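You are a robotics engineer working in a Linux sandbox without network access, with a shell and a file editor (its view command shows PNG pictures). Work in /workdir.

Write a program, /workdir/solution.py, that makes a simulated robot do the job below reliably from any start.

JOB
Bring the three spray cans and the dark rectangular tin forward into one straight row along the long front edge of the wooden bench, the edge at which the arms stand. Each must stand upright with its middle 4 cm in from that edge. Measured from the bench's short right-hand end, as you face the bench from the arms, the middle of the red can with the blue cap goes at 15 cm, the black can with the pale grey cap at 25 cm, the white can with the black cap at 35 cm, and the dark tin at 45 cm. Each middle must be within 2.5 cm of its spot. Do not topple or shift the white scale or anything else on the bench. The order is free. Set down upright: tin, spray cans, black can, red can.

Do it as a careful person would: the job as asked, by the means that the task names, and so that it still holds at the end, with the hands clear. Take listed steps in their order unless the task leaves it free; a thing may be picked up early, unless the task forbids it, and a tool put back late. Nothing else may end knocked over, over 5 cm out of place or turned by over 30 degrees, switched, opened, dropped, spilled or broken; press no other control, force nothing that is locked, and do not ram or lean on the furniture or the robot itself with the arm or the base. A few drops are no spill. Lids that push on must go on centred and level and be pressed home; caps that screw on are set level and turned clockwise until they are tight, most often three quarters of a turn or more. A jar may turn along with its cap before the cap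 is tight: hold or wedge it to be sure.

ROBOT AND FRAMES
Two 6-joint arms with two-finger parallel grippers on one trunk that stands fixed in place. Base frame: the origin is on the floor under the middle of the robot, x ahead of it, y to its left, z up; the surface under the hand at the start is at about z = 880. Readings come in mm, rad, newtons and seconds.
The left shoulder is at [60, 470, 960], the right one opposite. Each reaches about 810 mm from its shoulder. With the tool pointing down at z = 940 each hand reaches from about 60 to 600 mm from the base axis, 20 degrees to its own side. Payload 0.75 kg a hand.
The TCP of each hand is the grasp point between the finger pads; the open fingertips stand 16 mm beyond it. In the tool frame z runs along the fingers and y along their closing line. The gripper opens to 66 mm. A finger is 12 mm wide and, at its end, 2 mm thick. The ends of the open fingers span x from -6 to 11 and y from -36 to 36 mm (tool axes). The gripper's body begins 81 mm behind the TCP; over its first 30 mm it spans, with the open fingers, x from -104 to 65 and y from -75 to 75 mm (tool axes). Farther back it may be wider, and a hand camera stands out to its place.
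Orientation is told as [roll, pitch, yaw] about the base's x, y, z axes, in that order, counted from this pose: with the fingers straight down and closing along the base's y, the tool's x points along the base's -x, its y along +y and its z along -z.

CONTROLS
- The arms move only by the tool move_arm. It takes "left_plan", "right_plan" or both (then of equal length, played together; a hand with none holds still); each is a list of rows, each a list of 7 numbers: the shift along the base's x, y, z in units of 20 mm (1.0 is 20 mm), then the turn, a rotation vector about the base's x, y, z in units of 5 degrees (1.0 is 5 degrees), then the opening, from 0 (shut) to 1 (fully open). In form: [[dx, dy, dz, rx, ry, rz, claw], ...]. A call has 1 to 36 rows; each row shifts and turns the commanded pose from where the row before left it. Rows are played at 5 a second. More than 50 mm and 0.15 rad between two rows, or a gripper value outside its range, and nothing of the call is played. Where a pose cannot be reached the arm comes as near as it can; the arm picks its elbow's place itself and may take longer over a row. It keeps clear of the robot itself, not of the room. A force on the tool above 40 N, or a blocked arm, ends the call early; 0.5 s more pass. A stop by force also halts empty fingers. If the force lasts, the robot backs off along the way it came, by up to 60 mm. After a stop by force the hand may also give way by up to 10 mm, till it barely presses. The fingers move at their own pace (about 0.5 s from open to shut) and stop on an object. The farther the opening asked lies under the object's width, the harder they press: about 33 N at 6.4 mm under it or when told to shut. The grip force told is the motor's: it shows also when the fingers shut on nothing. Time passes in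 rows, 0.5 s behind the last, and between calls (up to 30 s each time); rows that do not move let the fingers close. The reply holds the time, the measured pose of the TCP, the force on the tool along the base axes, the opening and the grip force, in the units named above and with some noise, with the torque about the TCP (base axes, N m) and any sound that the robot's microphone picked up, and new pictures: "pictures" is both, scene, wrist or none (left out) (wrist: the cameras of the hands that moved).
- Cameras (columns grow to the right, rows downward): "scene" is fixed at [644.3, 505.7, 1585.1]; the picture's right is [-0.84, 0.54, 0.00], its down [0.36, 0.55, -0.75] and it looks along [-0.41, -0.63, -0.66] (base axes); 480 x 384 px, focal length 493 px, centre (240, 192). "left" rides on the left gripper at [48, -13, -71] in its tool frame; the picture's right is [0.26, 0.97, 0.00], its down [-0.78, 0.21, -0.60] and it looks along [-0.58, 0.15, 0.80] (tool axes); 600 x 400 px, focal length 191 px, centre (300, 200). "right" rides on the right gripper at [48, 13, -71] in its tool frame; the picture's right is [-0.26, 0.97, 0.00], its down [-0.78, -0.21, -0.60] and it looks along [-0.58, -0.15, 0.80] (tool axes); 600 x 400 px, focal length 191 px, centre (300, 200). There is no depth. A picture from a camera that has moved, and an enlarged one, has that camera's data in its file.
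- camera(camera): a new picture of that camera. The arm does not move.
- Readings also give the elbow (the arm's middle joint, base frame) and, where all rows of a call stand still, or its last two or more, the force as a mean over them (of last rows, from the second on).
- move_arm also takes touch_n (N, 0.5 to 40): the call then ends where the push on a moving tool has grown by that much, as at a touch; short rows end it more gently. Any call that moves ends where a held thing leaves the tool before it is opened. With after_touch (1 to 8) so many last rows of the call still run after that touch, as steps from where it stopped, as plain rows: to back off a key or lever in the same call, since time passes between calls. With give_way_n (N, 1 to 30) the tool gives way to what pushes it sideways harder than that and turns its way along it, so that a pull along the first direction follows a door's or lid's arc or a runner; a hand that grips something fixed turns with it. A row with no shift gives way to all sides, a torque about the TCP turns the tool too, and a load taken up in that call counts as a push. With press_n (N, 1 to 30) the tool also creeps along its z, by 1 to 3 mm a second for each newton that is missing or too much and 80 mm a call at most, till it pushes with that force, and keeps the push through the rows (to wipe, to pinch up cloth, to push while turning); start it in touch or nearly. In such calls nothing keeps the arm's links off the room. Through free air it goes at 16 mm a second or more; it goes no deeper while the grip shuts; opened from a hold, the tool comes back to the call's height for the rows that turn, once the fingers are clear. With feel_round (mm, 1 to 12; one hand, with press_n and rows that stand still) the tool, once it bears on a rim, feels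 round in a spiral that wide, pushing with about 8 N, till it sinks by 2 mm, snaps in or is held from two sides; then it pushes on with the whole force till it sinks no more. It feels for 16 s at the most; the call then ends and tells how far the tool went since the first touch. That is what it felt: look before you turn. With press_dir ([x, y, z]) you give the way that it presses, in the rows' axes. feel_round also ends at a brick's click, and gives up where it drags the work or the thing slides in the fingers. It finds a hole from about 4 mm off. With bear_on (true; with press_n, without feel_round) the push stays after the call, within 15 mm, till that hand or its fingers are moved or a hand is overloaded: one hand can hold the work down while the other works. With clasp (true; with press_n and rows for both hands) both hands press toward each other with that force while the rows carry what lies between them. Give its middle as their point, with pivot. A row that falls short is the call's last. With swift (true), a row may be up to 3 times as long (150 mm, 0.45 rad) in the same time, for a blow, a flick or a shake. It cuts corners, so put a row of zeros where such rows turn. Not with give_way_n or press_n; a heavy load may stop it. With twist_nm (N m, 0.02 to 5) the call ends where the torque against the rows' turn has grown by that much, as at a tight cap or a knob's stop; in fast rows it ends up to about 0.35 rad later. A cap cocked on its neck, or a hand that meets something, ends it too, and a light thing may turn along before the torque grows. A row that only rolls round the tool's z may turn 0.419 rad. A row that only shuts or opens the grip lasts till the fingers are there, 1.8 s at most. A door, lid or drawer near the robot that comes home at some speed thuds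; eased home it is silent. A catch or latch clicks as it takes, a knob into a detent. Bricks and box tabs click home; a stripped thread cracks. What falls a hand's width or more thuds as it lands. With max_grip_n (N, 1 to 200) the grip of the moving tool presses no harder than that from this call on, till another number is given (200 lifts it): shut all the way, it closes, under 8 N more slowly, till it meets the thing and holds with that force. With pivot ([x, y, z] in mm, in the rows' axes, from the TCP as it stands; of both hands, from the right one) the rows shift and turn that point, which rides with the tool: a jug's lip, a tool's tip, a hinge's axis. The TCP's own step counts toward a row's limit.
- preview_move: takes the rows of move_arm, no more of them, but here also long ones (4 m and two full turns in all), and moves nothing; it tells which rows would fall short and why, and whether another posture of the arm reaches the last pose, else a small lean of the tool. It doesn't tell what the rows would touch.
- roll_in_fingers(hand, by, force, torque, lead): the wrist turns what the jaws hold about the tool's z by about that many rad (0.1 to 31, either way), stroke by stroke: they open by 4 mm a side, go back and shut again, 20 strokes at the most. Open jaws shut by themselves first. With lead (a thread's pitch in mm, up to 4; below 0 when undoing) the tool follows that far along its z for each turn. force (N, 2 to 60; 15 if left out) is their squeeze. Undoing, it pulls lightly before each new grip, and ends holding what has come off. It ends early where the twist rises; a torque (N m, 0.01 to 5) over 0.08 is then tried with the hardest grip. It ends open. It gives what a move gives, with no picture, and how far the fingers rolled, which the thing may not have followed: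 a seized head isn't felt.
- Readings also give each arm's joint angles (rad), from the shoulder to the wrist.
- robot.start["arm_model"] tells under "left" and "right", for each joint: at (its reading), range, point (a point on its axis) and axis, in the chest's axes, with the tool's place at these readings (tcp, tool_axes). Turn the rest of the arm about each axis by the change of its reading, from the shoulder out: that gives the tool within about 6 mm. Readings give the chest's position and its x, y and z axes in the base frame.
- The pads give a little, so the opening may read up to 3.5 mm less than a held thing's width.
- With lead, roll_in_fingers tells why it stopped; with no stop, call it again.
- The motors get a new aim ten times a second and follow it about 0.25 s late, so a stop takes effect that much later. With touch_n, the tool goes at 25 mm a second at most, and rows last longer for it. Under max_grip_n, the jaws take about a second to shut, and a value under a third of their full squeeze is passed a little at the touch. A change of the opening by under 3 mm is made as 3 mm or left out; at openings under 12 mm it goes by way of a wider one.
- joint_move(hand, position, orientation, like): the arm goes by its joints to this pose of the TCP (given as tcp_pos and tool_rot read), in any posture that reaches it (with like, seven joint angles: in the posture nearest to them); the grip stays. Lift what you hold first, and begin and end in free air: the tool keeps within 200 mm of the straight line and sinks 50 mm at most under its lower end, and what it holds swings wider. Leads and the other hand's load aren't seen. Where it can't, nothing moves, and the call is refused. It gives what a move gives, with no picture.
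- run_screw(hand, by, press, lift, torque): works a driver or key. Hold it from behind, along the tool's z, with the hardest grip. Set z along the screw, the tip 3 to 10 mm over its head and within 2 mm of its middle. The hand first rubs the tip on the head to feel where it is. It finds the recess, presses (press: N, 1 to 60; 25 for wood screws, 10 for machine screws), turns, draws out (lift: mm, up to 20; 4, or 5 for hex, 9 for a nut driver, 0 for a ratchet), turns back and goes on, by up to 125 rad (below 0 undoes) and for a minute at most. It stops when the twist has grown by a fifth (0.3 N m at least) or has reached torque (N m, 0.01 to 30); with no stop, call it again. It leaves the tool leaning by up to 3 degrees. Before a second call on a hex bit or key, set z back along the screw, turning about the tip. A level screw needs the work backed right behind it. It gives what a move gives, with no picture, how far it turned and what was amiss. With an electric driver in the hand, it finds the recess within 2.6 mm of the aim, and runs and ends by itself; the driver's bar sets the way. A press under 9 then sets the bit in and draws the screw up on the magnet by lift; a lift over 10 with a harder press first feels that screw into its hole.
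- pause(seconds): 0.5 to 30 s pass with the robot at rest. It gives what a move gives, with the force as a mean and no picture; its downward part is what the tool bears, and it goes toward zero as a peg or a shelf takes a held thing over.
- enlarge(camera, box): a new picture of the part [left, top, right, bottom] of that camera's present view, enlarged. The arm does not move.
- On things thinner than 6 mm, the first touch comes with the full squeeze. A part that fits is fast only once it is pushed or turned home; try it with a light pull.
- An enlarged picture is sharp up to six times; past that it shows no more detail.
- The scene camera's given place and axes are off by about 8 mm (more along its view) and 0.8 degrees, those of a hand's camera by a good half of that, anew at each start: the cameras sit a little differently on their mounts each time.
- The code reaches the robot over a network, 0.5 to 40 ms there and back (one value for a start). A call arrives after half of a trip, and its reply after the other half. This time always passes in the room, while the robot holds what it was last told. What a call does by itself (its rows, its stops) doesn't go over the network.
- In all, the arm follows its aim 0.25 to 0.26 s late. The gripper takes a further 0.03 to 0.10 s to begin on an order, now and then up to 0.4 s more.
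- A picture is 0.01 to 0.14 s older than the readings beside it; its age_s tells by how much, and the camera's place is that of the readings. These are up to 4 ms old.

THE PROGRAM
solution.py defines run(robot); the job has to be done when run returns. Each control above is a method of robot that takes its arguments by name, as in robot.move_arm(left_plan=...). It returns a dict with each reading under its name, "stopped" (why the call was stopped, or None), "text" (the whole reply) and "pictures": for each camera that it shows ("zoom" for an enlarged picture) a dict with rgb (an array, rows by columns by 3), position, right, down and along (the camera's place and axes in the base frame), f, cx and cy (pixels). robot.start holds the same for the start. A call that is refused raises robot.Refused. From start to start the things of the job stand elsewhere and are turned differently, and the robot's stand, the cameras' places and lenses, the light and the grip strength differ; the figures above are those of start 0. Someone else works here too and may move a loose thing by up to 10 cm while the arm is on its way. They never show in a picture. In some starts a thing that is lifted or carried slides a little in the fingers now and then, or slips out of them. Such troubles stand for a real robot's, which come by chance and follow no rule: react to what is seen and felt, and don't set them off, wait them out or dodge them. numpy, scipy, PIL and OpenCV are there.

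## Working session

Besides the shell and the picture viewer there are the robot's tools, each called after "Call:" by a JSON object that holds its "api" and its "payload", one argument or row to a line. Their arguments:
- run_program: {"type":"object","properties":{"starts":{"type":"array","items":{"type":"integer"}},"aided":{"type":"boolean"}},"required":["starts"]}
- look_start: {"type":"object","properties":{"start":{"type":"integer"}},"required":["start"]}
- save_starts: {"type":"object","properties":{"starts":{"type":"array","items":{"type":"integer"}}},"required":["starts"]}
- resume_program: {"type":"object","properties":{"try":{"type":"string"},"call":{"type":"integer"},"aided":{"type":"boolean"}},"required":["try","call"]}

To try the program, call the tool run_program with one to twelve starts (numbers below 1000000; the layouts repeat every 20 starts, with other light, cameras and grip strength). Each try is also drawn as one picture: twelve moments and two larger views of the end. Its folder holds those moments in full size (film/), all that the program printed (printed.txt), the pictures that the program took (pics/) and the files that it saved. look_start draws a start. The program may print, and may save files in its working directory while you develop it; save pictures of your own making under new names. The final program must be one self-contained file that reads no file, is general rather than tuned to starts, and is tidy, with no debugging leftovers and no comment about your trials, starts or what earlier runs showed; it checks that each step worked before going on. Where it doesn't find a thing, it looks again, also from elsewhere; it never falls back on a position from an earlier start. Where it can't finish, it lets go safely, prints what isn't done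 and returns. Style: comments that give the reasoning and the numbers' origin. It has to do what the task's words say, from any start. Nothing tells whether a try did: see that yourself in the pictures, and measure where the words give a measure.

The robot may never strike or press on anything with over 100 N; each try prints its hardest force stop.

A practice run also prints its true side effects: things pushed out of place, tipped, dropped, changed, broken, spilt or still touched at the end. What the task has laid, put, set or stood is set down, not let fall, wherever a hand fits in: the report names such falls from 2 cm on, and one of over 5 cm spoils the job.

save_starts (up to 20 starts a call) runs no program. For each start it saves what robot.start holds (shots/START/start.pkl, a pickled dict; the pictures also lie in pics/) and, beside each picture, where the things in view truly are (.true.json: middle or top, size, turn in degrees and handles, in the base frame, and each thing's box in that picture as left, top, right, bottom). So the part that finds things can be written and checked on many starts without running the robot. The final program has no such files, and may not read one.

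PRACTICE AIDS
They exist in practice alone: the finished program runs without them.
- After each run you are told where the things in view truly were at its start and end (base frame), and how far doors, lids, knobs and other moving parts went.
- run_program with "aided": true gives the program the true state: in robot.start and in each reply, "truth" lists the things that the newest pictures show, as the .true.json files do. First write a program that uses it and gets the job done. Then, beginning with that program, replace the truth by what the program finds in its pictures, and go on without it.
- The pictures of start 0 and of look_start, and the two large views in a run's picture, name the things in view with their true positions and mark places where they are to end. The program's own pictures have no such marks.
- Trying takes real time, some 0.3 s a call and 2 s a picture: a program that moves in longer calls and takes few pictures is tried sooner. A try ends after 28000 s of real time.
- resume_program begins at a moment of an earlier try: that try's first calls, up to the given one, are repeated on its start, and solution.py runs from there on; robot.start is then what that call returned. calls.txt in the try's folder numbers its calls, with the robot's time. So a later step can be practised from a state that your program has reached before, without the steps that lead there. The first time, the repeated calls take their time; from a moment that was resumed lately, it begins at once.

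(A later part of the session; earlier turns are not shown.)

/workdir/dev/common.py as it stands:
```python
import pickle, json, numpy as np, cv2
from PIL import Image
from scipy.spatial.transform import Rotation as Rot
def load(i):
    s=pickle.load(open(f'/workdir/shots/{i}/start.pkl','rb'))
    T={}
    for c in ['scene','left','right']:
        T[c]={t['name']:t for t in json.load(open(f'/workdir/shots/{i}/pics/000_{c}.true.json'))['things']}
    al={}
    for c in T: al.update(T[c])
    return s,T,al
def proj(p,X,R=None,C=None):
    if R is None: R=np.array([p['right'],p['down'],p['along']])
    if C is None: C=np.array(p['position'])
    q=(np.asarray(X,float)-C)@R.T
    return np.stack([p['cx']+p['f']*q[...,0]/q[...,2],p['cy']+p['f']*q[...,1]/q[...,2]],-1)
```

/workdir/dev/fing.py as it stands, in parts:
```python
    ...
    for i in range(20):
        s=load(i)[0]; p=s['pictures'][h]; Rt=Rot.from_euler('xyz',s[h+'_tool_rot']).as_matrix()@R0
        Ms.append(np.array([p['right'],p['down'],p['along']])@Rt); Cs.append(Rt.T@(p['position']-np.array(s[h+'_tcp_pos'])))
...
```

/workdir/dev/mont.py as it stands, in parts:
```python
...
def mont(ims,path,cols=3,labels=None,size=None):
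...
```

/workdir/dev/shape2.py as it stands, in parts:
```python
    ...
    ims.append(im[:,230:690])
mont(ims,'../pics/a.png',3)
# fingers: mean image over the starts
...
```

```bash
cd /workdir/dev; cat > p1_head.py <<'EOF'
"""Line up three spray cans and a tin along the front edge of the bench."""

import itertools

import cv2
import numpy as np
from scipy.spatial.transform import Rotation

DEG = np.pi / 180
UP = np.array([0.0, 0.0, 1.0])
BENCH_Z = 880.0
TOOL_DOWN = np.diag([-1.0, 1.0, -1.0])  # tool axes at roll = pitch = yaw = 0
OPEN = 66.0


def turn(vector):
    """Rotation matrix (or matrices) of rotation vector(s)."""
    return Rotation.from_rotvec(vector).as_matrix()


def turn_between(start, end):
    """Rotation vector, in base axes, that takes the axes `start` to `end`."""
    return Rotation.from_matrix(end @ start.T).as_rotvec()


def spread(across, height, lean, heading):
    """Standard deviations of a pose, from mm and degrees."""
    return np.array([across, across, height, lean * DEG, lean * DEG, heading * DEG])

EOF
cat > p2_shapes.py <<'EOF'

# ---------------------------------------------------------------------------
# Shapes. Every body is a few convex parts, each of one material.
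# ---------------------------------------------------------------------------

WOOD, PALE, DARK, BLUE, RED, METAL = range(6)


def lathe(profile):
    """Points of a solid of revolution, from (radius, height) pairs."""
    angles = np.linspace(0, 2 * np.pi, 40, endpoint=False)
    return np.array([(r * np.cos(a), r * np.sin(a), z) for r, z in profile for a in angles])


def can_parts(radius, height, cap, label):
    """Foot ring, label, metal shoulder and cap; proportions measured in enlarged pictures."""
    def rings(*profile):
        return lathe([(r * radius, z * height) for r, z in profile])

    rounding = 0.25 * radius
    top = [(0.88 * radius - rounding * (1 - np.cos(a)), height - rounding * (1 - np.sin(a)))
           for a in np.linspace(0, np.pi / 2, 4)]
    return [(cap, rings((1, 0), (1, 0.14))),
            (label, rings((1, 0.14), (1, 0.31), (1, 0.48), (1, 0.655))),
            (METAL, rings((1, 0.655), (1, 0.68), (0.91, 0.7))),
            (cap, np.vstack([rings((0.91, 0.7)), lathe(top)]))]


def rounded_box(length, width, height, rounding):
    """Points of a box with rounded edges that stands on z = 0."""
    quarter = np.linspace(0, np.pi / 2, 4)
    ball = rounding * np.array([(np.cos(a) * np.cos(b), np.sin(a) * np.cos(b), np.sin(b))
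                                for a in quarter for b in quarter])
    corner = ball + np.array([length, width, height]) / 2 - rounding
    signs = itertools.product((-1, 1), repeat=3)
    return np.vstack([corner * s for s in signs]) + UP * height / 2


def finger_parts(opening, whole=True):
    """The two fingers in the tool frame: the wedge at the tip and, if `whole`, the bow behind it."""
    parts = []
    for side, tip, root in FINGERS:
        layers = [[tip, root]] + ([[root, BOW]] if whole else [])
        for pair in layers:
            parts.append((DARK, np.array([(x, side * (opening / 2 + y), z) for x0, x1, thick, z in pair
                                          for x in (x0, x1) for y in (0, thick)])))
    return parts


FINGERS = [(1, (-6, 6, 1.5, 15.5), (-7, 14, 22, -30)), (-1, (-6, 6, 1.5, 15.5), (-14, 14, 34, -30))]
BOW = (-22, 22, 75, -70)


class Frame:
    """A pose under estimation (origin p, axes R) and the belief it started from."""

    def __init__(self, p, R, doubt):
        self.put(p, R, doubt)

    def put(self, p, R, doubt):
        self.p, self.R = np.array(p, float), np.array(R, float)
        self.believe(doubt)

    def believe(self, doubt):
        """Take the present pose as the prior, with these standard deviations."""
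        self.p0, self.R0, self.doubt = self.p.copy(), self.R.copy(), doubt

    def nudge(self, step):
        self.p, self.R = self.p + step[:3], turn(step[3:]) @ self.R

    def drift(self):
        return np.r_[self.p - self.p0, turn_between(self.R0, self.R)]

    def to_base(self, points):
        return np.asarray(points, float) @ self.R.T + self.p

    def to_local(self, points):
        return (np.asarray(points, float) - self.p) @ self.R

    @property
    def yaw(self):
        return np.arctan2(self.R[1, 0], self.R[0, 0])

    @property
    def lean(self):
        return np.arccos(np.clip(self.R[2, 2], -1, 1))


class Body(Frame):
    """A thing with a shape; its origin is the middle of its foot."""

    def __init__(self, name, parts, size, symmetry=0.0, layer=2):
        super().__init__(UP * BENCH_Z, np.eye(3), None)
        self.name, self.parts, self.size = name, parts, np.array(size, float)
        self.symmetry = symmetry  # the turn after which it looks the same; 0 if it is round
        self.layer = layer  # higher layers hide lower ones
        self.known = False

    @property
    def middle(self):
        return self.to_base(UP * self.size[2] / 2)

    def has_edge_at(self, points):
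        return np.ones(len(points), bool)


class Bench(Body):
    """The top, with its origin at the front right corner, x inward and y along the front edge."""

    def __init__(self):
        top = np.array([(x, y, 0.0) for x in range(0, 401, 20) for y in range(0, 1001, 20)])
        super().__init__("bench", [(WOOD, top)], (400, 1000, 0), layer=0)

    def has_edge_at(self, points):
        x, y, _ = self.to_local(points).T
        return ((x < 0.01) & (y < 800)) | ((y < 0.01) & (x < 340))


def make_bodies():
    def can(name, diameter, height, cap, label):
        return Body(name, can_parts(diameter / 2, height, cap, label), (diameter, diameter, height))

    things = [can("red can", 40, 170, BLUE, RED), can("black can", 52, 180, PALE, DARK),
              can("white can", 56, 190, DARK, PALE),
              Body("tin", [(DARK, rounded_box(70, 50, 115, 7.5))], (70, 50, 115), np.pi)]
    scale = Body("scale", [(PALE, rounded_box(200, 190, 37, 10))], (200, 190, 41), np.pi, layer=1)
    return Bench(), scale, things

EOF
cat > p3_vision.py <<'EOF'

# ---------------------------------------------------------------------------
# Vision. Outlines of the shapes are laid on the pictures' edges; the cameras'
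# own errors are unknowns of the same fit.
# ---------------------------------------------------------------------------

WOOD_RGB = np.array([230.0, 207.0, 157.0])  # the bench top in neutral light


def ramp(value, low, high):
    return np.clip((value - low) / (high - low), 0, 1)


def material_maps(rgb):
    """How well each pixel suits each material, after balancing the light on the wood."""
    image = cv2.GaussianBlur(rgb.astype(np.float32), (0, 0), 0.7)
    r, g, b = cv2.split(image)
    woody = (r > 0.97 * g) & (r < 1.3 * g) & (b < 0.88 * g) & (b > 0.55 * g) & (r < 253) & (g > 90)
    if woody.mean() > 0.02:
        # The brighter half of the wood is the bench top; shelves and sides are darker.
        top = image[woody & (g >= np.median(g[woody]))]
        gain = WOOD_RGB / np.median(top, axis=0)
        gain = np.clip(gain / gain[1], 0.88, 1.14) * np.clip(1.04 * gain[1], 0.9, 1.6)
        r, g, b = cv2.split(image * gain.astype(np.float32))
    level = np.maximum(np.maximum(r, g), b)
    yellow = ((r + g) / 2 - b) / (level + 10)
    redness, blueness = (r - g) / (level + 10), (b - r) / (level + 10)
    maps = np.empty((6,) + level.shape, np.float32)
    maps[RED] = ramp(redness, 0.2, 0.35)
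    maps[BLUE] = ramp(blueness, 0.2, 0.35)
    plain = (1 - maps[RED]) * (1 - maps[BLUE])
    maps[WOOD] = ramp(yellow, 0.11, 0.18) * ramp(level, 115, 165) * plain
    maps[PALE] = ramp(yellow, 0.21, 0.14) * ramp(level, 85, 120) * plain
    maps[DARK] = ramp(level, 130, 90) * plain
    maps[METAL] = 0.5
    return maps


def hull_of(pixels):
    return cv2.convexHull(pixels.astype(np.float32), returnPoints=False)[:, 0]


class View:
    """One picture, taken by a camera that is fixed to `carrier`."""

    def __init__(self, picture, carrier, place, axes, screens=()):
        self.rgb = picture["rgb"].astype(np.float32)
        self.size = np.array(self.rgb.shape[1::-1])
        self.f = picture["f"]
        self.centre = np.array([picture["cx"], picture["cy"]]) - 0.5  # pixel middles count from 0
        self.carrier, self.place, self.axes = carrier, place, axes
        self.maps = material_maps(picture["rgb"])
        self.soft_maps = np.array([cv2.GaussianBlur(m, (0, 0), 2.0) for m in self.maps])
        self.blind = np.zeros(self.rgb.shape[:2], np.uint8)
        for points in screens:
            self.paint(self.blind, points, 1)
        self.blind = cv2.dilate(self.blind, np.ones((5, 5), np.uint8)) > 0

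    @property
    def eye(self):
        return self.carrier.to_base(self.place)

    @property
    def R(self):
        """Rows: the picture's right, down and along in base axes."""
        return self.axes @ self.carrier.R.T

    def project(self, points):
        q = (points - self.eye) @ self.R.T
        return self.centre + self.f * q[..., :2] / np.maximum(q[..., 2:], 1.0), q[..., 2]

    def contains(self, pixels, border=2):
        return np.all((pixels >= border) & (pixels <= self.size - 1 - border), axis=-1)

    def lookup(self, image, pixels, layer=None):
        u = np.clip(pixels + 0.5, 0, self.size - 1).astype(int)
        return image[u[..., 1], u[..., 0]] if layer is None else image[layer, u[..., 1], u[..., 0]]

    def silhouette(self, points):
        """Corners of a convex part's outline, in space and in the picture; None if out of view."""
        pixels, depth = self.project(points)
        points, pixels = points[depth > 8], pixels[depth > 8]
        if len(points) < 3 or np.any(pixels.max(0) < -60) or np.any(pixels.min(0) > self.size + 60):
            return None
        corners = hull_of(pixels)
        return (points[corners], pixels[corners]) if len(corners) > 2 else None

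    def paint(self, image, points, value):
        found = self.silhouette(points)
        if found:
            cv2.fillConvexPoly(image, np.round(found[1]).astype(np.int32), value)

    def rank(self, body):
        """Painter's order: upright things hide those that stand farther from the camera."""
        return body.layer * 1e4 - np.linalg.norm((body.middle - self.eye)[:2])

    def cover(self, body, bodies):
        """Pixels in which something stands before `body`."""
        image = np.zeros(self.blind.shape, np.uint8)
        for other in bodies:
            if other.known and self.rank(other) > self.rank(body):
                for _, points in other.parts:
                    self.paint(image, other.to_base(points), 1)
        return self.blind | (cv2.dilate(image, np.ones((3, 3), np.uint8)) > 0)


class Outline:
    """Evenly spaced points on the edges that a body shows to a view."""

    def __init__(self, view, body, step_px=4.0):
        parts = [(m, view.silhouette(body.to_base(p)), body.to_base(p.mean(0))) for m, p in body.parts]
        parts = sorted((p for p in parts if p[1]), key=lambda p: np.linalg.norm(p[2] - view.eye))
        rows, nearer = [np.zeros((0, 6))], []
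        for material, (corners, pixels), _ in parts:
            sides = np.roll(corners, -1, axis=0) - corners
            flat = np.roll(pixels, -1, axis=0) - pixels
            normals = flat[:, ::-1] * (1, -1) / (np.linalg.norm(flat, axis=1)[:, None] + 1e-9)
            if material != METAL:  # it mirrors its surroundings, so its own edges mislead
                step = np.maximum(step_px / 2, step_px * view.project(corners)[1] / view.f)
                ends = np.r_[0, np.cumsum(np.linalg.norm(sides, axis=1) / step + 1e-9)]
                at = np.arange(0.5, ends[-1])
                k = np.searchsorted(ends, at) - 1
                points = corners[k] + sides[k] * ((at - ends[k]) / np.diff(ends)[k])[:, None]
                u, free = view.project(points)[0], body.has_edge_at(points)
                for n, offset in nearer:
                    free &= (u @ n.T - offset).max(axis=1) > 1.0
                rows.append(np.c_[points, normals[k], np.full(len(k), material)][free])
            nearer.append((normals, np.sum(normals * pixels, axis=1)))
        self.view, self.rows = view, np.vstack(rows)

    points = property(lambda self: self.rows[:, :3])
    normals = property(lambda self: self.rows[:, 3:5])
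    materials = property(lambda self: self.rows[:, 5].astype(int))

    def visible(self, cover):
        u = self.view.project(self.points)[0]
        free = self.view.contains(u, 3) & ~self.view.lookup(cover, u)
        self.rows = self.rows[free & ~self.view.lookup(cover, u + 2 * self.normals)]
        return self

    def probes(self, gap_px):
        """Points in space just inside and just outside the outline, stacked as (2, n, 3)."""
        view = self.view
        mm_per_px = view.project(self.points)[1] / view.f
        gap = np.clip(gap_px * mm_per_px, 3.0, 9.0)
        outward = (self.normals @ view.R[:2]) * gap[:, None]
        return np.array([self.points - outward, self.points + outward])

    def edges(self, reach):
        """Offset of the most fitting picture edge along each normal, and its merit (0 to 1)."""
        view, n = self.view, self.normals
        t = np.arange(-reach - 3, reach + 4.0)
        line = view.project(self.points)[0][:, None] + t[:, None] * n[:, None]
        sideways = 1.2 * n[:, None, ::-1] * (1, -1)
        colour = sum(cv2.remap(view.rgb, (line + s * sideways).astype(np.float32), None,
                               cv2.INTER_LINEAR, borderMode=cv2.BORDER_REPLICATE) for s in (-1, 0, 1)) / 3
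        slope = np.linalg.norm(colour[:, 2:] - colour[:, :-2], axis=2)
        before, here, after = slope[:, 1:-3], slope[:, 2:-2], slope[:, 3:-1]
        contrast = here / (colour[:, 3:-3].max(axis=2) + 40)
        suits = view.lookup(view.maps, line, self.materials[:, None])
        inside = np.maximum(suits[:, :-6], suits[:, 1:-5])
        outside = np.minimum(suits[:, 5:-1], suits[:, 6:])
        merit = ramp(contrast, 0.04, 0.2) * (0.1 + 0.9 * inside) * (1 - 0.55 * outside)
        merit *= (here >= before) & (here > after)
        liking = merit * (1 + np.minimum(contrast, 0.6)) * np.exp(-0.5 * (t[3:-3] / (reach + 0.5)) ** 2)
        pick = np.arange(len(n)), liking.argmax(axis=1)
        bend = np.minimum(before[pick] - 2 * here[pick] + after[pick], -1e-6)
        fraction = np.clip(0.5 * (before[pick] - after[pick]) / bend, -0.5, 0.5)
        return t[3:-3][pick[1]] + fraction, merit[pick]


def colour_score(view, probes, materials, cover):
    """For probes shaped (..., 2, n, 3): the material should be found inside and not outside."""
    u, depth = view.project(probes)
    counted = np.all(view.contains(u) & (depth > 8) & ~view.lookup(cover, u), axis=-2)
    suits = view.lookup(view.soft_maps, u, materials)
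    inside, outside = suits[..., 0, :], suits[..., 1, :]
    return np.sum((inside - 0.6 * outside - 0.3) * counted, axis=-1)


def align(frame, views, bodies, shown, rng):
    """Random search for `frame` (a body, or a view's carrier) within its doubt, by colours alone."""
    sets = []
    for view, body in itertools.product(views, shown):
        outline = Outline(view, body, 9.0)
        outline.rows = outline.rows[view.contains(view.project(outline.points)[0], -30)]
        if len(outline.rows):
            # What hides a body moves with it when the camera turns, so that is cut out first.
            cover = view.cover(body, bodies)
            if frame is not body:
                u = view.project(outline.points)[0]
                outline.rows = outline.rows[~view.lookup(cover & ~view.blind, u)]
                cover = view.blind
            sets.append((view, outline.probes(4.0), outline.materials, cover, frame is body))
    best, width = np.zeros(6), frame.doubt * 1.2
    for count in (1200, 400, 300, 200):
        steps = best + width * rng.standard_normal((count, 6)) * (np.arange(count) > 0)[:, None]
        turns = turn(steps[:, 3:])
        score = -0.5 * np.sum(((steps + frame.drift()) / frame.doubt) ** 2, axis=1) * 0.5
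        for view, probes, materials, cover, own in sets:
            arm = probes.reshape(-1, 3) - frame.p
            moved = arm @ turns.transpose(0, 2, 1) + steps[:, None, :3] if own else (arm - steps[:, None, :3]) @ turns
            score += colour_score(view, (moved + frame.p).reshape((count,) + probes.shape), materials, cover)
        best, width = steps[score.argmax()], width * 0.45
    frame.nudge(best)


def fit(views, bodies, shown, frames, reaches=(8, 6, 4, 3, 2, 2)):
    """Gauss-Newton: move `frames` until the outlines of the `shown` bodies lie on picture edges."""
    column = {id(frame): 6 * k for k, frame in enumerate(frames)}
    prior = np.concatenate([frame.doubt for frame in frames]) ** -2.0
    for reach in reaches:
        slopes, gaps, merits, noise = [], [], [], []
        for view, body in itertools.product(views, shown):
            outline = Outline(view, body)
            if len(outline.rows) < 4 or len(outline.visible(view.cover(body, bodies)).rows) < 4:
                continue
            gap, merit = outline.edges(reach)
            (u, depth), n = view.project(outline.points), outline.normals
            along = -np.sum(n * (u - view.centre), axis=1)
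            shift = np.c_[view.f * n, along] @ view.R / depth[:, None]  # px outward per mm
            slope = np.zeros((len(gap), len(prior)))
            for frame, sign in ((body, 1), (view.carrier, -1)):
                if id(frame) in column:
                    k = column[id(frame)]
                    slope[:, k:k + 6] = sign * np.c_[shift, np.cross(outline.points - frame.p, shift)]
            slopes.append(slope), gaps.append(gap), merits.append(merit)
            # About a pixel of picture error and 0.5 mm of shape error, doubled as neighbours err alike.
            noise.append(2 * np.hypot(0.8, 0.5 * np.linalg.norm(shift, axis=1)))
        if not slopes:
            return
        slope, gap, merit, noise = map(np.concatenate, (slopes, gaps, merits, noise))
        drift = np.concatenate([frame.drift() for frame in frames])
        step = np.zeros(len(prior))
        for tolerance in (reach, 0.6 * reach, 0.35 * reach):
            weight = merit / noise ** 2 / (1 + ((gap - slope @ step) / max(tolerance, 1.0)) ** 2) ** 2
            weighted = slope.T * weight
            step = np.linalg.solve(weighted @ slope + np.diag(prior), weighted @ gap - prior * drift)
        for k, frame in enumerate(frames):
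            frame.nudge(step[6 * k:6 * k + 6])


def evidence(views, body, bodies):
    """(share of the visible outline that lies on fitting edges, number of visible outline points)."""
    hits = count = 0
    for view in views:
        outline = Outline(view, body)
        if len(outline.rows) and len(outline.visible(view.cover(body, bodies)).rows):
            gap, merit = outline.edges(3)
            slack = 1.2 + 0.5 * view.f / view.project(outline.points)[1]
            hits += np.sum((np.abs(gap) < slack) & (merit > 0.35))
            count += len(gap)
    return hits / max(count, 1), count


def candidates(view, body, bodies, seeds, reach):
    """Poses near the `seeds` (p, R) at which the body's colours show, the likeliest first."""
    steps = np.linspace(-reach, reach, 9)
    shifts = np.array([(x, y, 0.0) for x in steps for y in steps])
    kept, found = (body.p, body.R), []
    for body.p, body.R in seeds:
        outline = Outline(view, body, 9.0)
        if len(outline.rows) > 5:
            probes = outline.probes(4.0) + shifts[:, None, None]
            score = colour_score(view, probes, outline.materials, view.blind)
            found.append((score.max() / np.sqrt(len(outline.rows)), body.p + shifts[score.argmax()], body.R))
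    body.p, body.R = kept
    return sorted(found, key=lambda c: -c[0])

EOF
cat p1_head.py p2_shapes.py p3_vision.py > vis.py
cat > draw.py <<'EOF'
import numpy as np, cv2
def overlay(S,view,bodies,shown=None,scale=1):
    im=view.rgb.astype(np.uint8).copy()
    im[view.blind]=(im[view.blind]*0.6+[60,0,60]).astype(np.uint8)
    im=cv2.resize(im,None,fx=scale,fy=scale,interpolation=cv2.INTER_CUBIC)
    for b in (shown or [b for b in bodies if b.known]):
        o=S.Outline(view,b)
        if not len(o.rows) or not len(o.visible(view.cover(b,bodies)).rows): continue
        g,m=o.edges(3); u,d=view.project(o.points)
        for x,ok in zip(u,(abs(g)<1.2+.5*view.f/d)&(m>.35)):
            cv2.circle(im,tuple(((x+.5)*scale-.5).round().astype(int).tolist()),1,(0,255,0) if ok else (255,0,0),-1)
    return im
EOF
cat > fing2.py <<'EOF'
from common import *
import vis as S, time
from draw import overlay; from mont import mont
AX={'left':np.array([[.2561,.9666,0],[-.7756,.2055,-.5969],[-.577,.1528,.8024]])}; AX['right']=AX['left']*[[-1,1,1],[1,-1,1],[1,-1,1]]
PL={'left':np.array([48,-12.8,-71.]),'right':np.array([48,12.8,-71.])}
class Tips(S.Body):
    def has_edge_at(self,p): return self.to_local(p)[:,2]>-22
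rng=np.random.default_rng(0)
V=[]
for i in range(20):
    s=load(i)[0]
    for h in ('left','right'):
        V.append((h,S.View(s['pictures'][h],S.Frame(np.zeros(3),np.eye(3),S.spread(3,3,.3,.3)),PL[h],AX[h])))
tips=Tips('tips',S.finger_parts(66,False),(0,0,0)); tips.p=np.zeros(3); tips.known=True
for h,v in V: S.align(v.carrier,[v],[tips],[tips],rng)
q=np.array([-6,6,1.5,15.5,-7,14,22,-14,14,34.])
def setq(q):
    S.FINGERS=[(1,tuple(q[:4]),(*q[4:7],-30)),(-1,tuple(q[:4]),(*q[7:10],-30))]; tips.parts=S.finger_parts(66,False)
for it in range(8):
    setq(q)
    for h,v in V: S.fit([v],[tips],[tips],[v.carrier],(8,5,3) if it<3 else (3,2))
    # joint step on the shape and the mounts
    H=np.diag(np.r_[np.ones(10)*.02,np.tile(V[0][1].carrier.doubt**-2.,len(V))]); g=np.r_[np.zeros(10),np.concatenate([-v.carrier.drift()/v.carrier.doubt**2 for h,v in V])]
    for k,(h,v) in enumerate(V):
        setq(q); o=S.Outline(v,tips).visible(v.blind); gap,m=o.edges(6 if it<3 else 3); u,d=v.project(o.points); n=o.normals
        def sd():
            out=[]
            for _,P in tips.parts:
                px=v.silhouette(P)[1]; f=np.roll(px,-1,0)-px; nn=f[:,::-1]*(1,-1)/np.linalg.norm(f,axis=1)[:,None]
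                out.append((u@nn.T-(nn*px).sum(1)).max(1))
            return np.min(out,0)
        J=np.zeros((len(u),len(g))); s0=sd()
        for j in range(10): setq(q+np.eye(10)[j]*.1); J[:,j]=-(sd()-s0)/.1
        sh=np.c_[v.f*n,-np.sum(n*(u-v.centre),1)]@v.R/d[:,None]; J[:,10+6*k:16+6*k]=-np.c_[sh,np.cross(o.points-v.carrier.p,sh)]
        w=m/(1+(gap/2)**2)/4; H+=J.T*w@J; g+=J.T*w@gap
    st=np.linalg.solve(H,g); q=q+st[:10]
    for k,(h,v) in enumerate(V): v.carrier.nudge(st[10+6*k:16+6*k])
    print(q.round(1))
setq(q)
for hh in ('left','right'):
    D=np.array([v.carrier.p for h,v in V if h==hh]); print(hh,D.mean(0).round(1),D.std(0).round(1),abs(D).max(0).round(1))
print([round(S.evidence([v],tips,[tips])[0],2) for h,v in V])
ims=[]
for h,v in V[:4]:
    v.blind[:]=0; b=np.zeros(v.blind.shape,np.uint8)
    for _,P in S.finger_parts(66): v.paint(b,P,1)
    im=overlay(S,v,[tips]); cs,_=cv2.findContours(b,cv2.RETR_LIST,1); cv2.drawContours(im,cs,-1,(255,0,255),1); ims.append(im)
mont(ims,'../pics/a.png',2)
EOF
time python3 fing2.py
```

```text
[ -2.6   8.    1.2  14.6  -7.9  18.1  17.4 -10.5  16.5  23.9]
[-1.6  8.7  0.6 14.8 -8.6 19.6 14.7 -9.7 18.4 18.3]
[-1.3  8.9  0.4 14.8 -8.9 20.1 13.7 -9.4 18.9 17.4]
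[-1.2  9.4 -1.  14.8 -9.  20.1 13.8 -9.2 18.8 17.5]
[ 2.4 11.1 -2.9  8.4 -9.4 20.6 11.2 -9.2 19.6 14.7]
[ 2.7 11.3 -3.   7.9 -9.4 20.6 11.1 -9.3 19.6 14.4]
[ 2.7 11.3 -2.9  8.  -9.5 20.6 11.  -9.3 19.5 14.6]
[ 2.7 11.3 -2.9  7.9 -9.5 20.6 11.  -9.3 19.5 14.6]
left [ 0.5  0.5 -0.7] [3.1 2.4 3.6] [7.3 4.8 7.8]
right [-0.6 -1.9  0.5] [3.2 2.1 3.7] [7.6 7.1 6.3]
[np.float64(0.97), np.float64(1.0), np.float64(0.92), np.float64(0.99), np.float64(0.88), np.float64(1.0), np.float64(0.95), np.float64(0.97), np.float64(0.99), np.float64(1.0), np.float64(0.85), np.float64(0.67), np.float64(0.99), np.float64(0.99), np.float64(0.71), np.float64(1.0), np.float64(0.93), np.float64(0.99), np.float64(0.95), np.float64(1.0), np.float64(0.77), np.float64(1.0), np.float64(1.0), np.float64(1.0), np.float64(1.0), np.float64(0.45), np.float64(0.88), np.float64(0.69), np.float64(0.97), np.float64(0.71), np.float64(0.89), np.float64(0.96), np.float64(0.93), np.float64(0.99), np.float64(0.92), np.float64(0.99), np.float64(0.93), np.float64(0.93), np.float64(0.97), np.float64(1.0)]
real	0m5.323s
user	0m5.791s
sys	0m0.990s
```

View /workdir/pics/a.png

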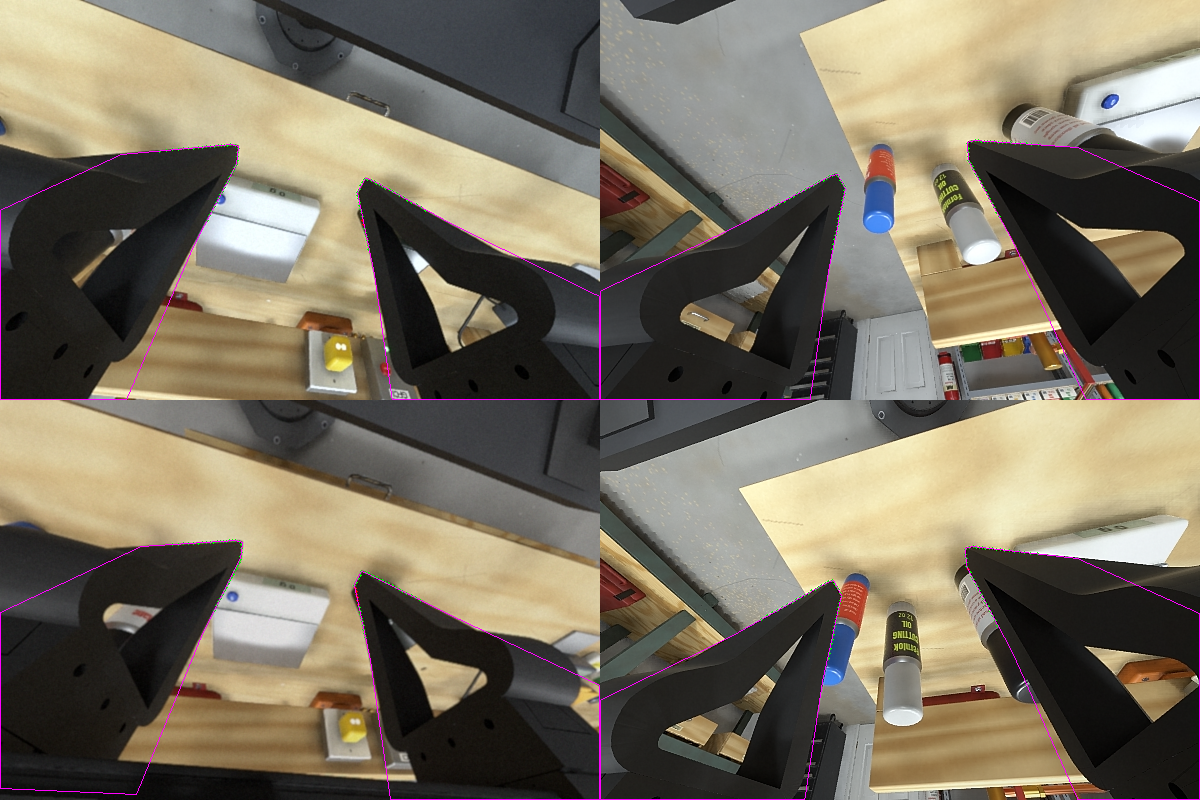

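```bash
cd /workdir/dev; python3 - <<'EOF'
import re
s=open('p2_shapes.py').read()
a=s.index('def finger_parts'); b=s.index('class Frame')
s=s[:a]+'''# Cuts through a finger in the tool frame, as (least x, most x, thickness, z): the wedge at the
# tip, fitted to the hand cameras' pictures, and the bow behind it, drawn generously.
FINGER_WEDGE = [(-3.0, 8.0, 1.5, 16.0), (-9.0, 20.0, 14.0, -30.0)]
FINGER_BOW = [(-9, 20, 14, -30), (-12, 25, 42, -36), (-13, 31, 50, -50), (-12, 31, 50, -68)]


def finger_parts(opening, cuts):
    return [(DARK, np.array([(x, side * (opening / 2 + y), z) for x0, x1, thickness, z in cuts
                             for x in (x0, x1) for y in (0, thickness)])) for side in (-1, 1)]


'''+s[b:]
open('p2_shapes.py','w').write(s)
s=open('fing2.py').read()
s=s.replace("S.finger_parts(66,False),(0,0,0))","S.finger_parts(66,S.FINGER_WEDGE),(0,0,0))")
s=s.replace("q=np.array([-6,6,1.5,15.5,-7,14,22,-14,14,34.])","q=np.array([-3,8,-9,20,14,1.5,0,0,0,0.])")
s=s.replace("S.FINGERS=[(1,tuple(q[:4]),(*q[4:7],-30)),(-1,tuple(q[:4]),(*q[7:10],-30))]; tips.parts=S.finger_parts(66,False)","S.FINGER_WEDGE=[(q[0],q[1],1.5,16),(*q[2:5],-30)]; tips.parts=S.finger_parts(66,S.FINGER_WEDGE)")
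s=s.replace("S.finger_parts(66)","S.finger_parts(66,S.FINGER_WEDGE)+S.finger_parts(66,S.FINGER_BOW)").replace("print([round(S.evidence([v],tips,[tips])[0],2) for h,v in V])","print(np.round([S.evidence([v],tips,[tips])[0] for h,v in V],2))")
open('fing2.py','w').write(s)
EOF
cat p1_head.py p2_shapes.py p3_vision.py > vis.py; python3 fing2.py
```

```text
[-2.1  8.  -9.5 19.5 15.1  1.5  0.   0.   0.   0. ]
[-1.4  8.4 -9.3 19.7 15.5  1.5  0.   0.   0.   0. ]
[-1.3  8.4 -9.4 19.7 15.7  1.5  0.   0.   0.   0. ]
[-1.2  8.4 -9.4 19.5 16.1  1.5  0.   0.   0.   0. ]
[-1.2  8.4 -9.4 19.4 16.4  1.5  0.   0.   0.   0. ]
[-1.2  8.4 -9.4 19.4 16.5  1.5  0.   0.   0.   0. ]
[-1.1  8.5 -9.3 19.5 16.5  1.5  0.   0.   0.   0. ]
[-1.1  8.5 -9.3 19.5 16.4  1.5  0.   0.   0.   0. ]
left [ 0.7 -0.2  0.2] [3.2 2.2 3.7] [7.6 4.6 8. ]
right [-0.6 -1.1  1.8] [3.7 2.2 4.6] [ 8.4  5.6 10.9]
[0.94 1.   0.91 0.99 0.89 1.   0.95 0.97 0.89 0.99 0.83 0.88 0.98 0.98
 0.91 1.   0.93 0.99 0.9  1.   0.75 0.99 1.   1.   1.   0.92 0.91 0.91
 0.98 0.99 0.89 0.98 0.8  0.98 0.73 0.97 0.91 0.93 0.97 0.93]
```

View /workdir/pics/a.png

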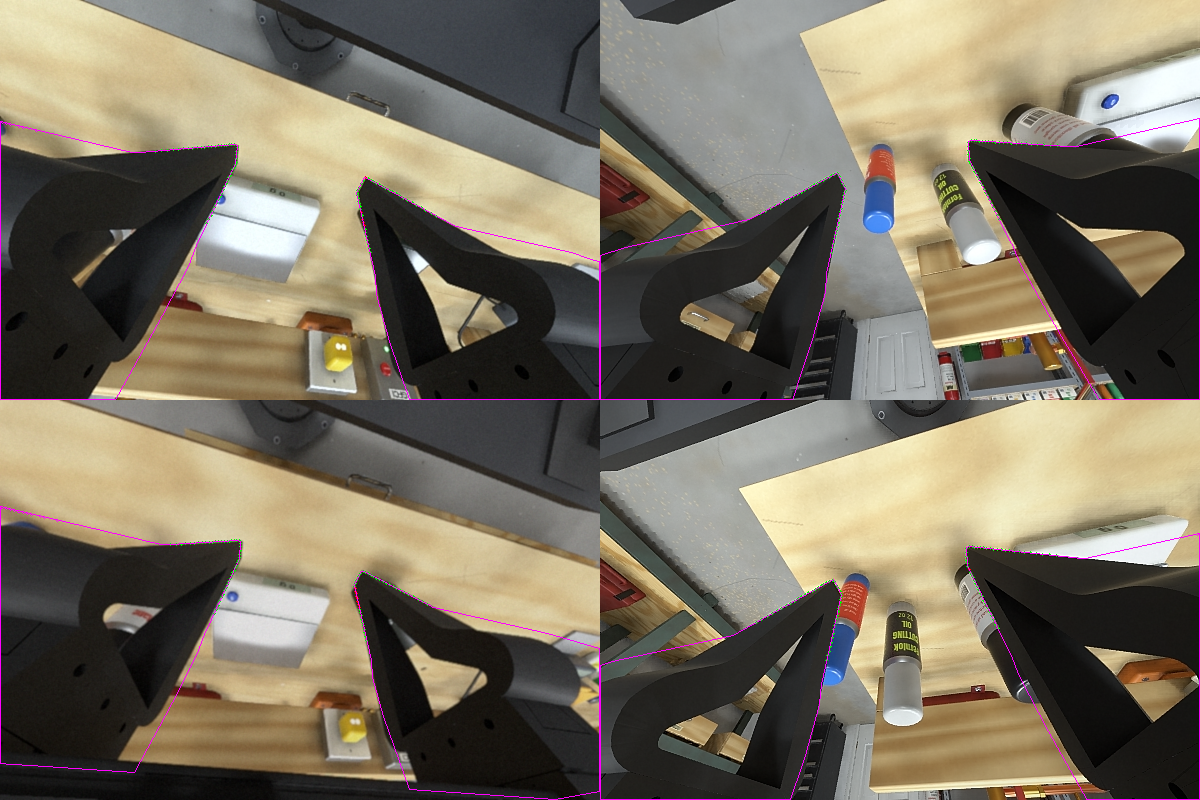

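```bash
cd /workdir/dev; sed -i 's/^FINGER_WEDGE = .*/FINGER_WEDGE = [(-1.1, 8.5, 1.5, 16.0), (-9.3, 19.5, 16.4, -30.0)]/' p2_shapes.py
cat > p4_map.py <<'EOF'

STANDING = spread(3.0, 0.3, 0.1, 2.0)  # a thing that was seen before and has not been touched
FOUND = spread(12.0, 0.3, 0.1, 12.0)  # a thing that was only just found, or set down
FIXED = spread(0.3, 0.1, 0.02, 0.05)


class Layout:
    """Where the bench and the things on it are believed to be."""

    def __init__(self):
        self.bench, self.scale, self.things = make_bodies()
        self.bodies = [self.bench, self.scale] + self.things
        self.rng = np.random.default_rng(0)

    def known(self):
        return [body for body in self.bodies if body.known]

    def seeds(self, body):
        """Poses, 40 mm apart, that cover every place where the body may be."""
        if body is self.bench:
            return [((x, y, BENCH_Z), turn(UP * yaw * DEG)) for x in range(180, 461, 40)
                    for y in range(-560, -119, 40) for yaw in (-12, -6, 0, 6, 12)]
        yaws = np.arange(0, body.symmetry, 30 * DEG) if body.symmetry else [0.0]
        return [(self.bench.to_base((x, y, 0)), self.bench.R @ turn(UP * yaw))
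                for x in range(30, 391, 40) for y in range(10, 851, 40) for yaw in yaws]

    def worth_trying(self, view, body, seeds):
        """The seeds at which the body's main colour shows at all."""
        material, points = body.parts[-1]
        if body is self.bench:
            return [(np.array(p, float), R) for p, R in seeds]
        u, depth = view.project(np.array([p + R @ points.mean(0) for p, R in seeds]))
        near = cv2.dilate(view.soft_maps[material] * ~view.blind, np.ones((25, 25), np.uint8))
        good = (depth > 40) & view.contains(u, -20) & (view.lookup(near, u) > 0.6)
        return [seed for seed, ok in zip(seeds, good) if ok]

    def search(self, body, views, doubt=FOUND):
        """Look for a body all over the bench. True if it was found; else its pose is untouched."""
        kept, best = (body.p, body.R, body.doubt), (0.0, None, None)
        seeds = self.seeds(body)
        for view in views:
            tried = []
            for _, p, R in candidates(view, body, self.bodies, self.worth_trying(view, body, seeds), 20.0):
                if len(tried) == 5:
                    break
                if any(np.linalg.norm(p - q) < 30 and abs(turn_between(R, Q)[2]) < 40 * DEG for q, Q in tried):
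                    continue
                tried.append((p, R))
                body.put(p, R, doubt)
                align(body, [view], self.bodies, [body], self.rng)
                fit(views, self.bodies, [body], [body], (6, 4, 3, 2))
                for share, count in (evidence([v], body, self.bodies) for v in views):
                    # A small piece of outline fits anywhere by chance, so it counts for less.
                    worth = share * count / (count + 12.0)
                    if worth > best[0] and not self.overlaps(body):
                        best = (worth, body.p, body.R)
        found = best[0] > 0.55
        body.put(*((best[1], best[2], doubt) if found else kept))
        body.known |= found
        return found

    def overlaps(self, body):
        return body is not self.bench and any(
            np.linalg.norm((other.middle - body.middle)[:2]) < 0.35 * (other.size[1] + body.size[1])
            for other in self.known() if other not in (body, self.bench))

    def refine(self, views, reaches=(8, 6, 4, 3, 2, 2)):
        carriers = list({id(view.carrier): view.carrier for view in views}.values())
        fit(views, self.bodies, self.known(), self.known() + carriers, reaches)

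EOF
cat p1_head.py p2_shapes.py p3_vision.py p4_map.py > vis.py
cat > t_start.py <<'EOF'
from common import *
import vis as S, time, sys
from draw import overlay; from mont import mont
AX={'left':np.array([[.2561,.9666,0],[-.7756,.2055,-.5969],[-.577,.1528,.8024]])}; AX['right']=AX['left']*[[-1,1,1],[1,-1,1],[1,-1,1]]
PL={'left':np.array([48,-12.8,-71.]),'right':np.array([48,12.8,-71.])}
NM={'red can':'leak finder can','black can':'cutting oil can','white can':'primer spray can','tin':'chalk line tin','scale':'parts scale'}
class Tips(S.Body):
    def has_edge_at(self,p): return self.to_local(p)[:,2]>-22
ims=[]
for i in map(int,sys.argv[1:]):
    s,T,al=load(i); t0=time.time()
    L=S.Layout()
    p=s['pictures']['scene']
    cam=S.Frame(p['position'],np.array([p['right'],p['down'],p['along']]).T,S.spread(6,6,.5,.5))
    sv=S.View(p,cam,np.zeros(3),np.eye(3))
    L.search(L.bench,[sv],S.spread(15,.3,.1,3))
    f=[L.search(b,[sv]) for b in L.bodies[1:]]
    L.refine([sv]); V=[sv]
    t1=time.time()
    for b in L.known(): b.believe(b.doubt)
    for h in ('right','left'):
        v=S.View(s['pictures'][h],S.Frame(np.zeros(3),np.eye(3),S.spread(3,3,.3,.3)),PL[h],AX[h])
        tips=Tips('tips',S.finger_parts(66,S.FINGER_WEDGE),(0,0,0)); tips.p=np.zeros(3); tips.known=True
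        S.align(v.carrier,[v],[tips],[tips],L.rng); S.fit([v],[tips],[tips],[v.carrier])
        hand=S.Frame(s[h+'_tcp_pos'],Rot.from_euler('xyz',s[h+'_tool_rot']).as_matrix()@S.TOOL_DOWN,S.spread(7,7,2.5,2.5))
        v=S.View(s['pictures'][h],hand,v.eye,v.R,[hand.to_base(P) for _,P in S.finger_parts(66,S.FINGER_WEDGE)+S.finger_parts(66,S.FINGER_BOW)])
        S.align(hand,[v],L.bodies,L.known(),L.rng); S.fit([v],L.bodies,L.known(),[hand]); V.append(v)
    L.refine(V)
    for b in L.bodies:
        if not b.known: L.search(b,V)
    L.refine(V)
    co=np.array(al['parts scale']['centre'][:2])-[250,430]
    out=f'{i:2d} {t1-t0:.0f}s {time.time()-t1:.0f}s {"".join("+-"[not x] for x in f)} bench {(L.bench.p[:2]-co).round(0)} {np.degrees(L.bench.yaw):.1f}'
    for b in L.bodies[1:]:
        out+=f" {b.name[:3]} {(L.bench.to_local(b.p)[:2]-(al[NM[b.name]]['centre'][:2]-co)).round(0).astype(int) if b.known else None}"
    print(out,'| hands',*[np.r_[v.carrier.drift()[:3],np.degrees(v.carrier.drift()[3:])].round(0).astype(int) for v in V[1:]])
    print('      ',' | '.join(' '.join('%.2f/%d'%S.evidence([v],b,L.bodies) for b in L.bodies) for v in V))
    ims+=[overlay(S,v,L.bodies) for v in V]
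mont(ims[:12],'../pics/a.png',3)
EOF
python3 t_start.py $(seq 0 19)
```

```text
 0 3s 1s +++++ bench [-9. -5.] -0.6 sca [2 7] red [2 0] bla [3 1] whi [1 3] tin [ 1 14] | hands [-7  1  3  3 -1 -1] [-1 -2  9 -1  4  3]
       1.00/108 0.83/115 0.96/51 0.91/79 0.97/90 1.00/55 | 1.00/49 0.25/32 0.72/93 0.83/102 0.75/55 0.00/0 | 1.00/156 0.91/80 0.00/0 0.00/0 0.00/0 0.00/0
 1 2s 1s +-+++ bench [ 1. -9.] -0.2 sca [49  8] red [ 2 -2] bla [2 0] whi [1 2] tin [2 4] | hands [ 3 -7  0  0  0  2] [-6  2  6  0 -4  0]
       1.00/116 0.85/53 0.65/46 0.84/80 0.84/83 0.95/63 | 1.00/90 0.00/0 0.83/60 0.89/106 0.97/62 0.00/0 | 1.00/169 0.52/84 0.00/0 0.00/0 0.00/0 0.00/24
 2 3s 1s +-+++ bench [ -8. -11.] -0.0 sca [-3  0] red [ 2 -3] bla [ 3 -1] whi [3 0] tin [1 6] | hands [-14  -5   5   2   0  -3] [-11 -10   0   0  -2  -2]
       1.00/82 0.67/94 1.00/34 0.87/61 0.87/68 1.00/53 | 1.00/94 0.63/43 0.89/38 0.73/82 0.90/105 1.00/19 | 0.99/174 0.58/93 0.67/3 0.00/0 0.95/19 1.00/34
 3 3s 1s +-+++ bench [-4. -0.] -0.5 sca [1 3] red [ 1 -1] bla [ 1 -1] whi [ 0 -1] tin [1 6] | hands [-3  0 -1  0  1 -2] [ 0  3  9 -2  1  5]
       1.00/91 0.88/105 0.93/42 0.75/79 0.97/87 0.77/52 | 1.00/121 0.00/0 0.83/99 0.85/71 0.96/28 0.00/0 | 1.00/137 0.78/83 1.00/3 0.00/0 0.00/0 1.00/29
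 4 2s 2s +--++ bench [14. -8.] 0.4 sca [1 6] red [2 0] bla [3 1] whi [ 3 -3] tin [-1  3] | hands [ 9 -9  4  3  2  1] [ -3 -14   9  -3   0  -1]
       0.82/89 0.74/84 0.96/23 0.91/35 0.92/65 0.80/55 | 1.00/112 0.24/21 0.71/92 0.80/106 0.00/0 0.00/0 | 0.99/165 0.57/93 0.00/0 0.00/0 0.00/0 0.25/4
 5 2s 1s +-+++ bench [-12.   1.] -0.4 sca [1 2] red [ 2 -1] bla [2 0] whi [ 0 -1] tin [1 5] | hands [-5  0  0  0  2 -3] [-3  8 -1  0  3 -3]
       1.00/117 0.92/87 0.94/51 0.80/88 0.91/94 0.80/54 | 0.99/90 0.85/27 0.80/71 0.82/82 0.41/17 1.00/21 | 1.00/181 0.86/104 0.00/0 0.00/0 0.00/0 1.00/32
 6 2s 1s ++++- bench [-8. -6.] -0.0 sca [1 5] red [2 0] bla [1 1] whi [-1  2] tin None | hands [-6  0  3 -2  0 -1] [-5 -4  8  1  1  2]
       1.00/110 0.99/67 0.88/51 0.91/85 0.92/87 0.32/41 | 1.00/105 0.00/0 0.80/76 0.89/92 0.94/50 0.00/0 | 1.00/131 0.93/90 0.00/0 0.00/0 0.91/34 0.00/0
 7 2s 1s +++++ bench [-4.  1.] 0.1 sca [2 6] red [ 3 -1] bla [3 0] whi [3 0] tin [2 8] | hands [-5  4  2  1  1  1] [ 1 -1  2 -1 -1  1]
       1.00/90 0.84/81 0.90/49 0.94/31 0.93/70 0.86/57 | 1.00/106 0.00/0 0.69/89 0.85/104 0.00/0 0.00/0 | 0.00/0 0.00/0 0.00/0 0.00/0 0.00/0 1.00/8
 8 3s 1s +++++ bench [-1.  7.] 0.1 sca [2 2] red [ 0 -3] bla [ 1 -5] whi [ 1 -2] tin [1 3] | hands [ 4  4  0 -2 -4 -3] [-4 10  9 -3  4  0]
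       1.00/97 0.58/121 0.89/56 0.83/87 0.73/98 0.98/56 | 1.00/83 0.85/33 0.72/93 0.74/61 0.94/33 0.00/0 | 0.99/175 0.86/110 0.00/0 0.00/0 0.00/0 1.00/21
 9 2s 1s +++++ bench [-2.  4.] -0.0 sca [1 3] red [ 2 -2] bla [4 0] whi [ 3 -3] tin [3 8] | hands [ 0  1  4  0  3 -1] [4 0 5 0 0 2]
       0.96/92 0.87/107 0.89/38 0.83/52 0.92/78 0.86/58 | 1.00/84 0.78/27 0.80/70 0.80/108 0.00/0 0.00/0 | 0.99/184 0.94/100 0.92/12 0.00/0 0.00/0 0.92/24
10 2s 1s +++++ bench [-3. -7.] 0.2 sca [1 3] red [ 2 -1] bla [3 0] whi [ 2 -1] tin [2 3] | hands [ 4 -8  1 -2 -1  3] [ 5 -8 -4  0  1  0]
       0.91/110 0.94/109 0.91/46 0.85/73 0.85/81 0.68/65 | 1.00/81 0.54/37 0.86/73 0.84/86 0.73/26 0.00/0 | 1.00/168 0.94/90 0.00/0 0.00/0 0.94/17 1.00/28
11 2s 1s +-+++ bench [-3.  2.] 0.2 sca [1 2] red [ 2 -2] bla [ 1 -2] whi [ 2 -1] tin [2 3] | hands [-5 -2  1  1  1  2] [6 9 4 2 5 2]
       1.00/94 0.81/125 0.82/22 0.90/80 0.81/90 0.71/52 | 1.00/111 0.00/0 0.68/79 0.88/89 0.95/82 1.00/7 | 1.00/195 0.92/115 0.00/0 0.00/0 0.00/0 0.00/0
12 2s 1s +++++ bench [-14.  -5.] -0.2 sca [2 7] red [3 0] bla [4 1] whi [2 3] tin [2 9] | hands [-2 -5 -1 -3 -1  0] [-8 -9  8 -2  1  0]
       1.00/122 0.96/71 0.72/54 0.78/86 0.89/93 1.00/65 | 1.00/80 0.56/27 0.78/80 0.88/52 0.93/30 0.00/0 | 0.91/169 0.93/107 0.90/21 0.00/0 0.00/0 0.82/11
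13 2s 2s +--++ bench [-4. -9.] 0.0 sca [1 5] red [ 2 -3] bla [ 3 -1] whi [2 0] tin [0 6] | hands [ 1 -4 -4  0 -1  0] [-4 -4  2  0 -1 -2]
       1.00/89 0.86/93 0.93/15 0.82/34 0.97/65 1.00/58 | 0.98/60 0.54/35 0.84/61 0.87/126 0.60/42 0.00/0 | 1.00/151 0.75/95 0.00/0 0.00/0 0.33/6 0.97/31
14 2s 1s +--++ bench [ 0. -1.] 0.7 sca [ 3 -1] red None bla None whi [ 2 -2] tin [2 1] | hands [ 2 -3 -6  2 -2  1] [ 1 -4  7  0  0 -4]
       0.90/134 1.00/60 0.00/63 0.07/71 0.91/90 0.96/69 | 0.81/84 0.80/20 0.00/0 0.00/0 0.78/50 0.00/0 | 0.87/176 0.87/108 0.00/0 0.00/0 0.00/0 0.90/41
15 2s 1s +-+++ bench [ -7. -12.] 0.0 sca [0 1] red [2 0] bla [3 1] whi [ 1 -1] tin [1 2] | hands [-1 -7  3 -2 -2  5] [ 2 -6  6  2  1 -2]
       1.00/101 0.93/85 0.77/31 0.70/61 0.83/65 0.92/53 | 1.00/97 0.68/31 0.72/94 0.81/105 0.55/22 0.00/0 | 1.00/163 0.95/99 0.00/0 0.00/0 0.00/0 0.97/31
16 2s 1s +-+++ bench [-6.  2.] -0.2 sca [-1  1] red [ 1 -1] bla [2 0] whi [ 0 -2] tin [1 3] | hands [-4  4  5  1  1 -2] [ 0  2  4  1  0 -3]
       1.00/99 0.88/92 0.72/36 0.84/62 0.84/67 0.79/52 | 1.00/85 0.64/42 0.77/74 0.87/84 0.45/11 1.00/10 | 1.00/193 0.89/101 0.85/20 0.00/0 0.33/3 0.89/35
17 2s 1s +-+++ bench [  4. -19.] -0.0 sca [-1  5] red [2 0] bla [2 3] whi [1 2] tin [1 9] | hands [  4 -13   2   1  -1   3] [ -6 -15   4   1  -3  -3]
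       1.00/96 0.76/95 0.85/33 0.83/64 0.97/66 1.00/55 | 1.00/35 0.06/32 0.73/100 0.85/48 0.84/55 0.00/0 | 0.93/185 0.48/91 1.00/4 0.00/0 0.86/28 0.86/29
18 2s 1s +++++ bench [2. 1.] 0.4 sca [-5  5] red [ 1 -2] bla [ 0 -2] whi [ 0 -1] tin [-1  0] | hands [-1  2 -2  0 -1  1] [-7 -3 -1  2  0  2]
       0.90/108 0.82/72 0.86/49 0.77/78 0.81/85 0.72/65 | 1.00/94 0.81/27 0.58/77 0.88/83 0.93/54 1.00/8 | 1.00/177 0.56/104 0.00/0 0.00/0 0.80/10 0.71/28
19 2s 1s +--++ bench [ -8. 163.] 0.6 sca [  -1 -163] red None bla [   4 -172] whi [   1 -168] tin [   2 -156] | hands [-2 -8 -2 -2  0  4] [-9  1  2 -1  4  0]
       0.88/81 0.82/114 0.00/53 0.70/93 0.85/91 0.98/54 | 0.58/62 0.00/0 0.00/0 0.83/115 0.33/3 0.00/0 | 0.88/179 0.52/91 0.00/0 0.00/0 0.00/0 1.00/17
```

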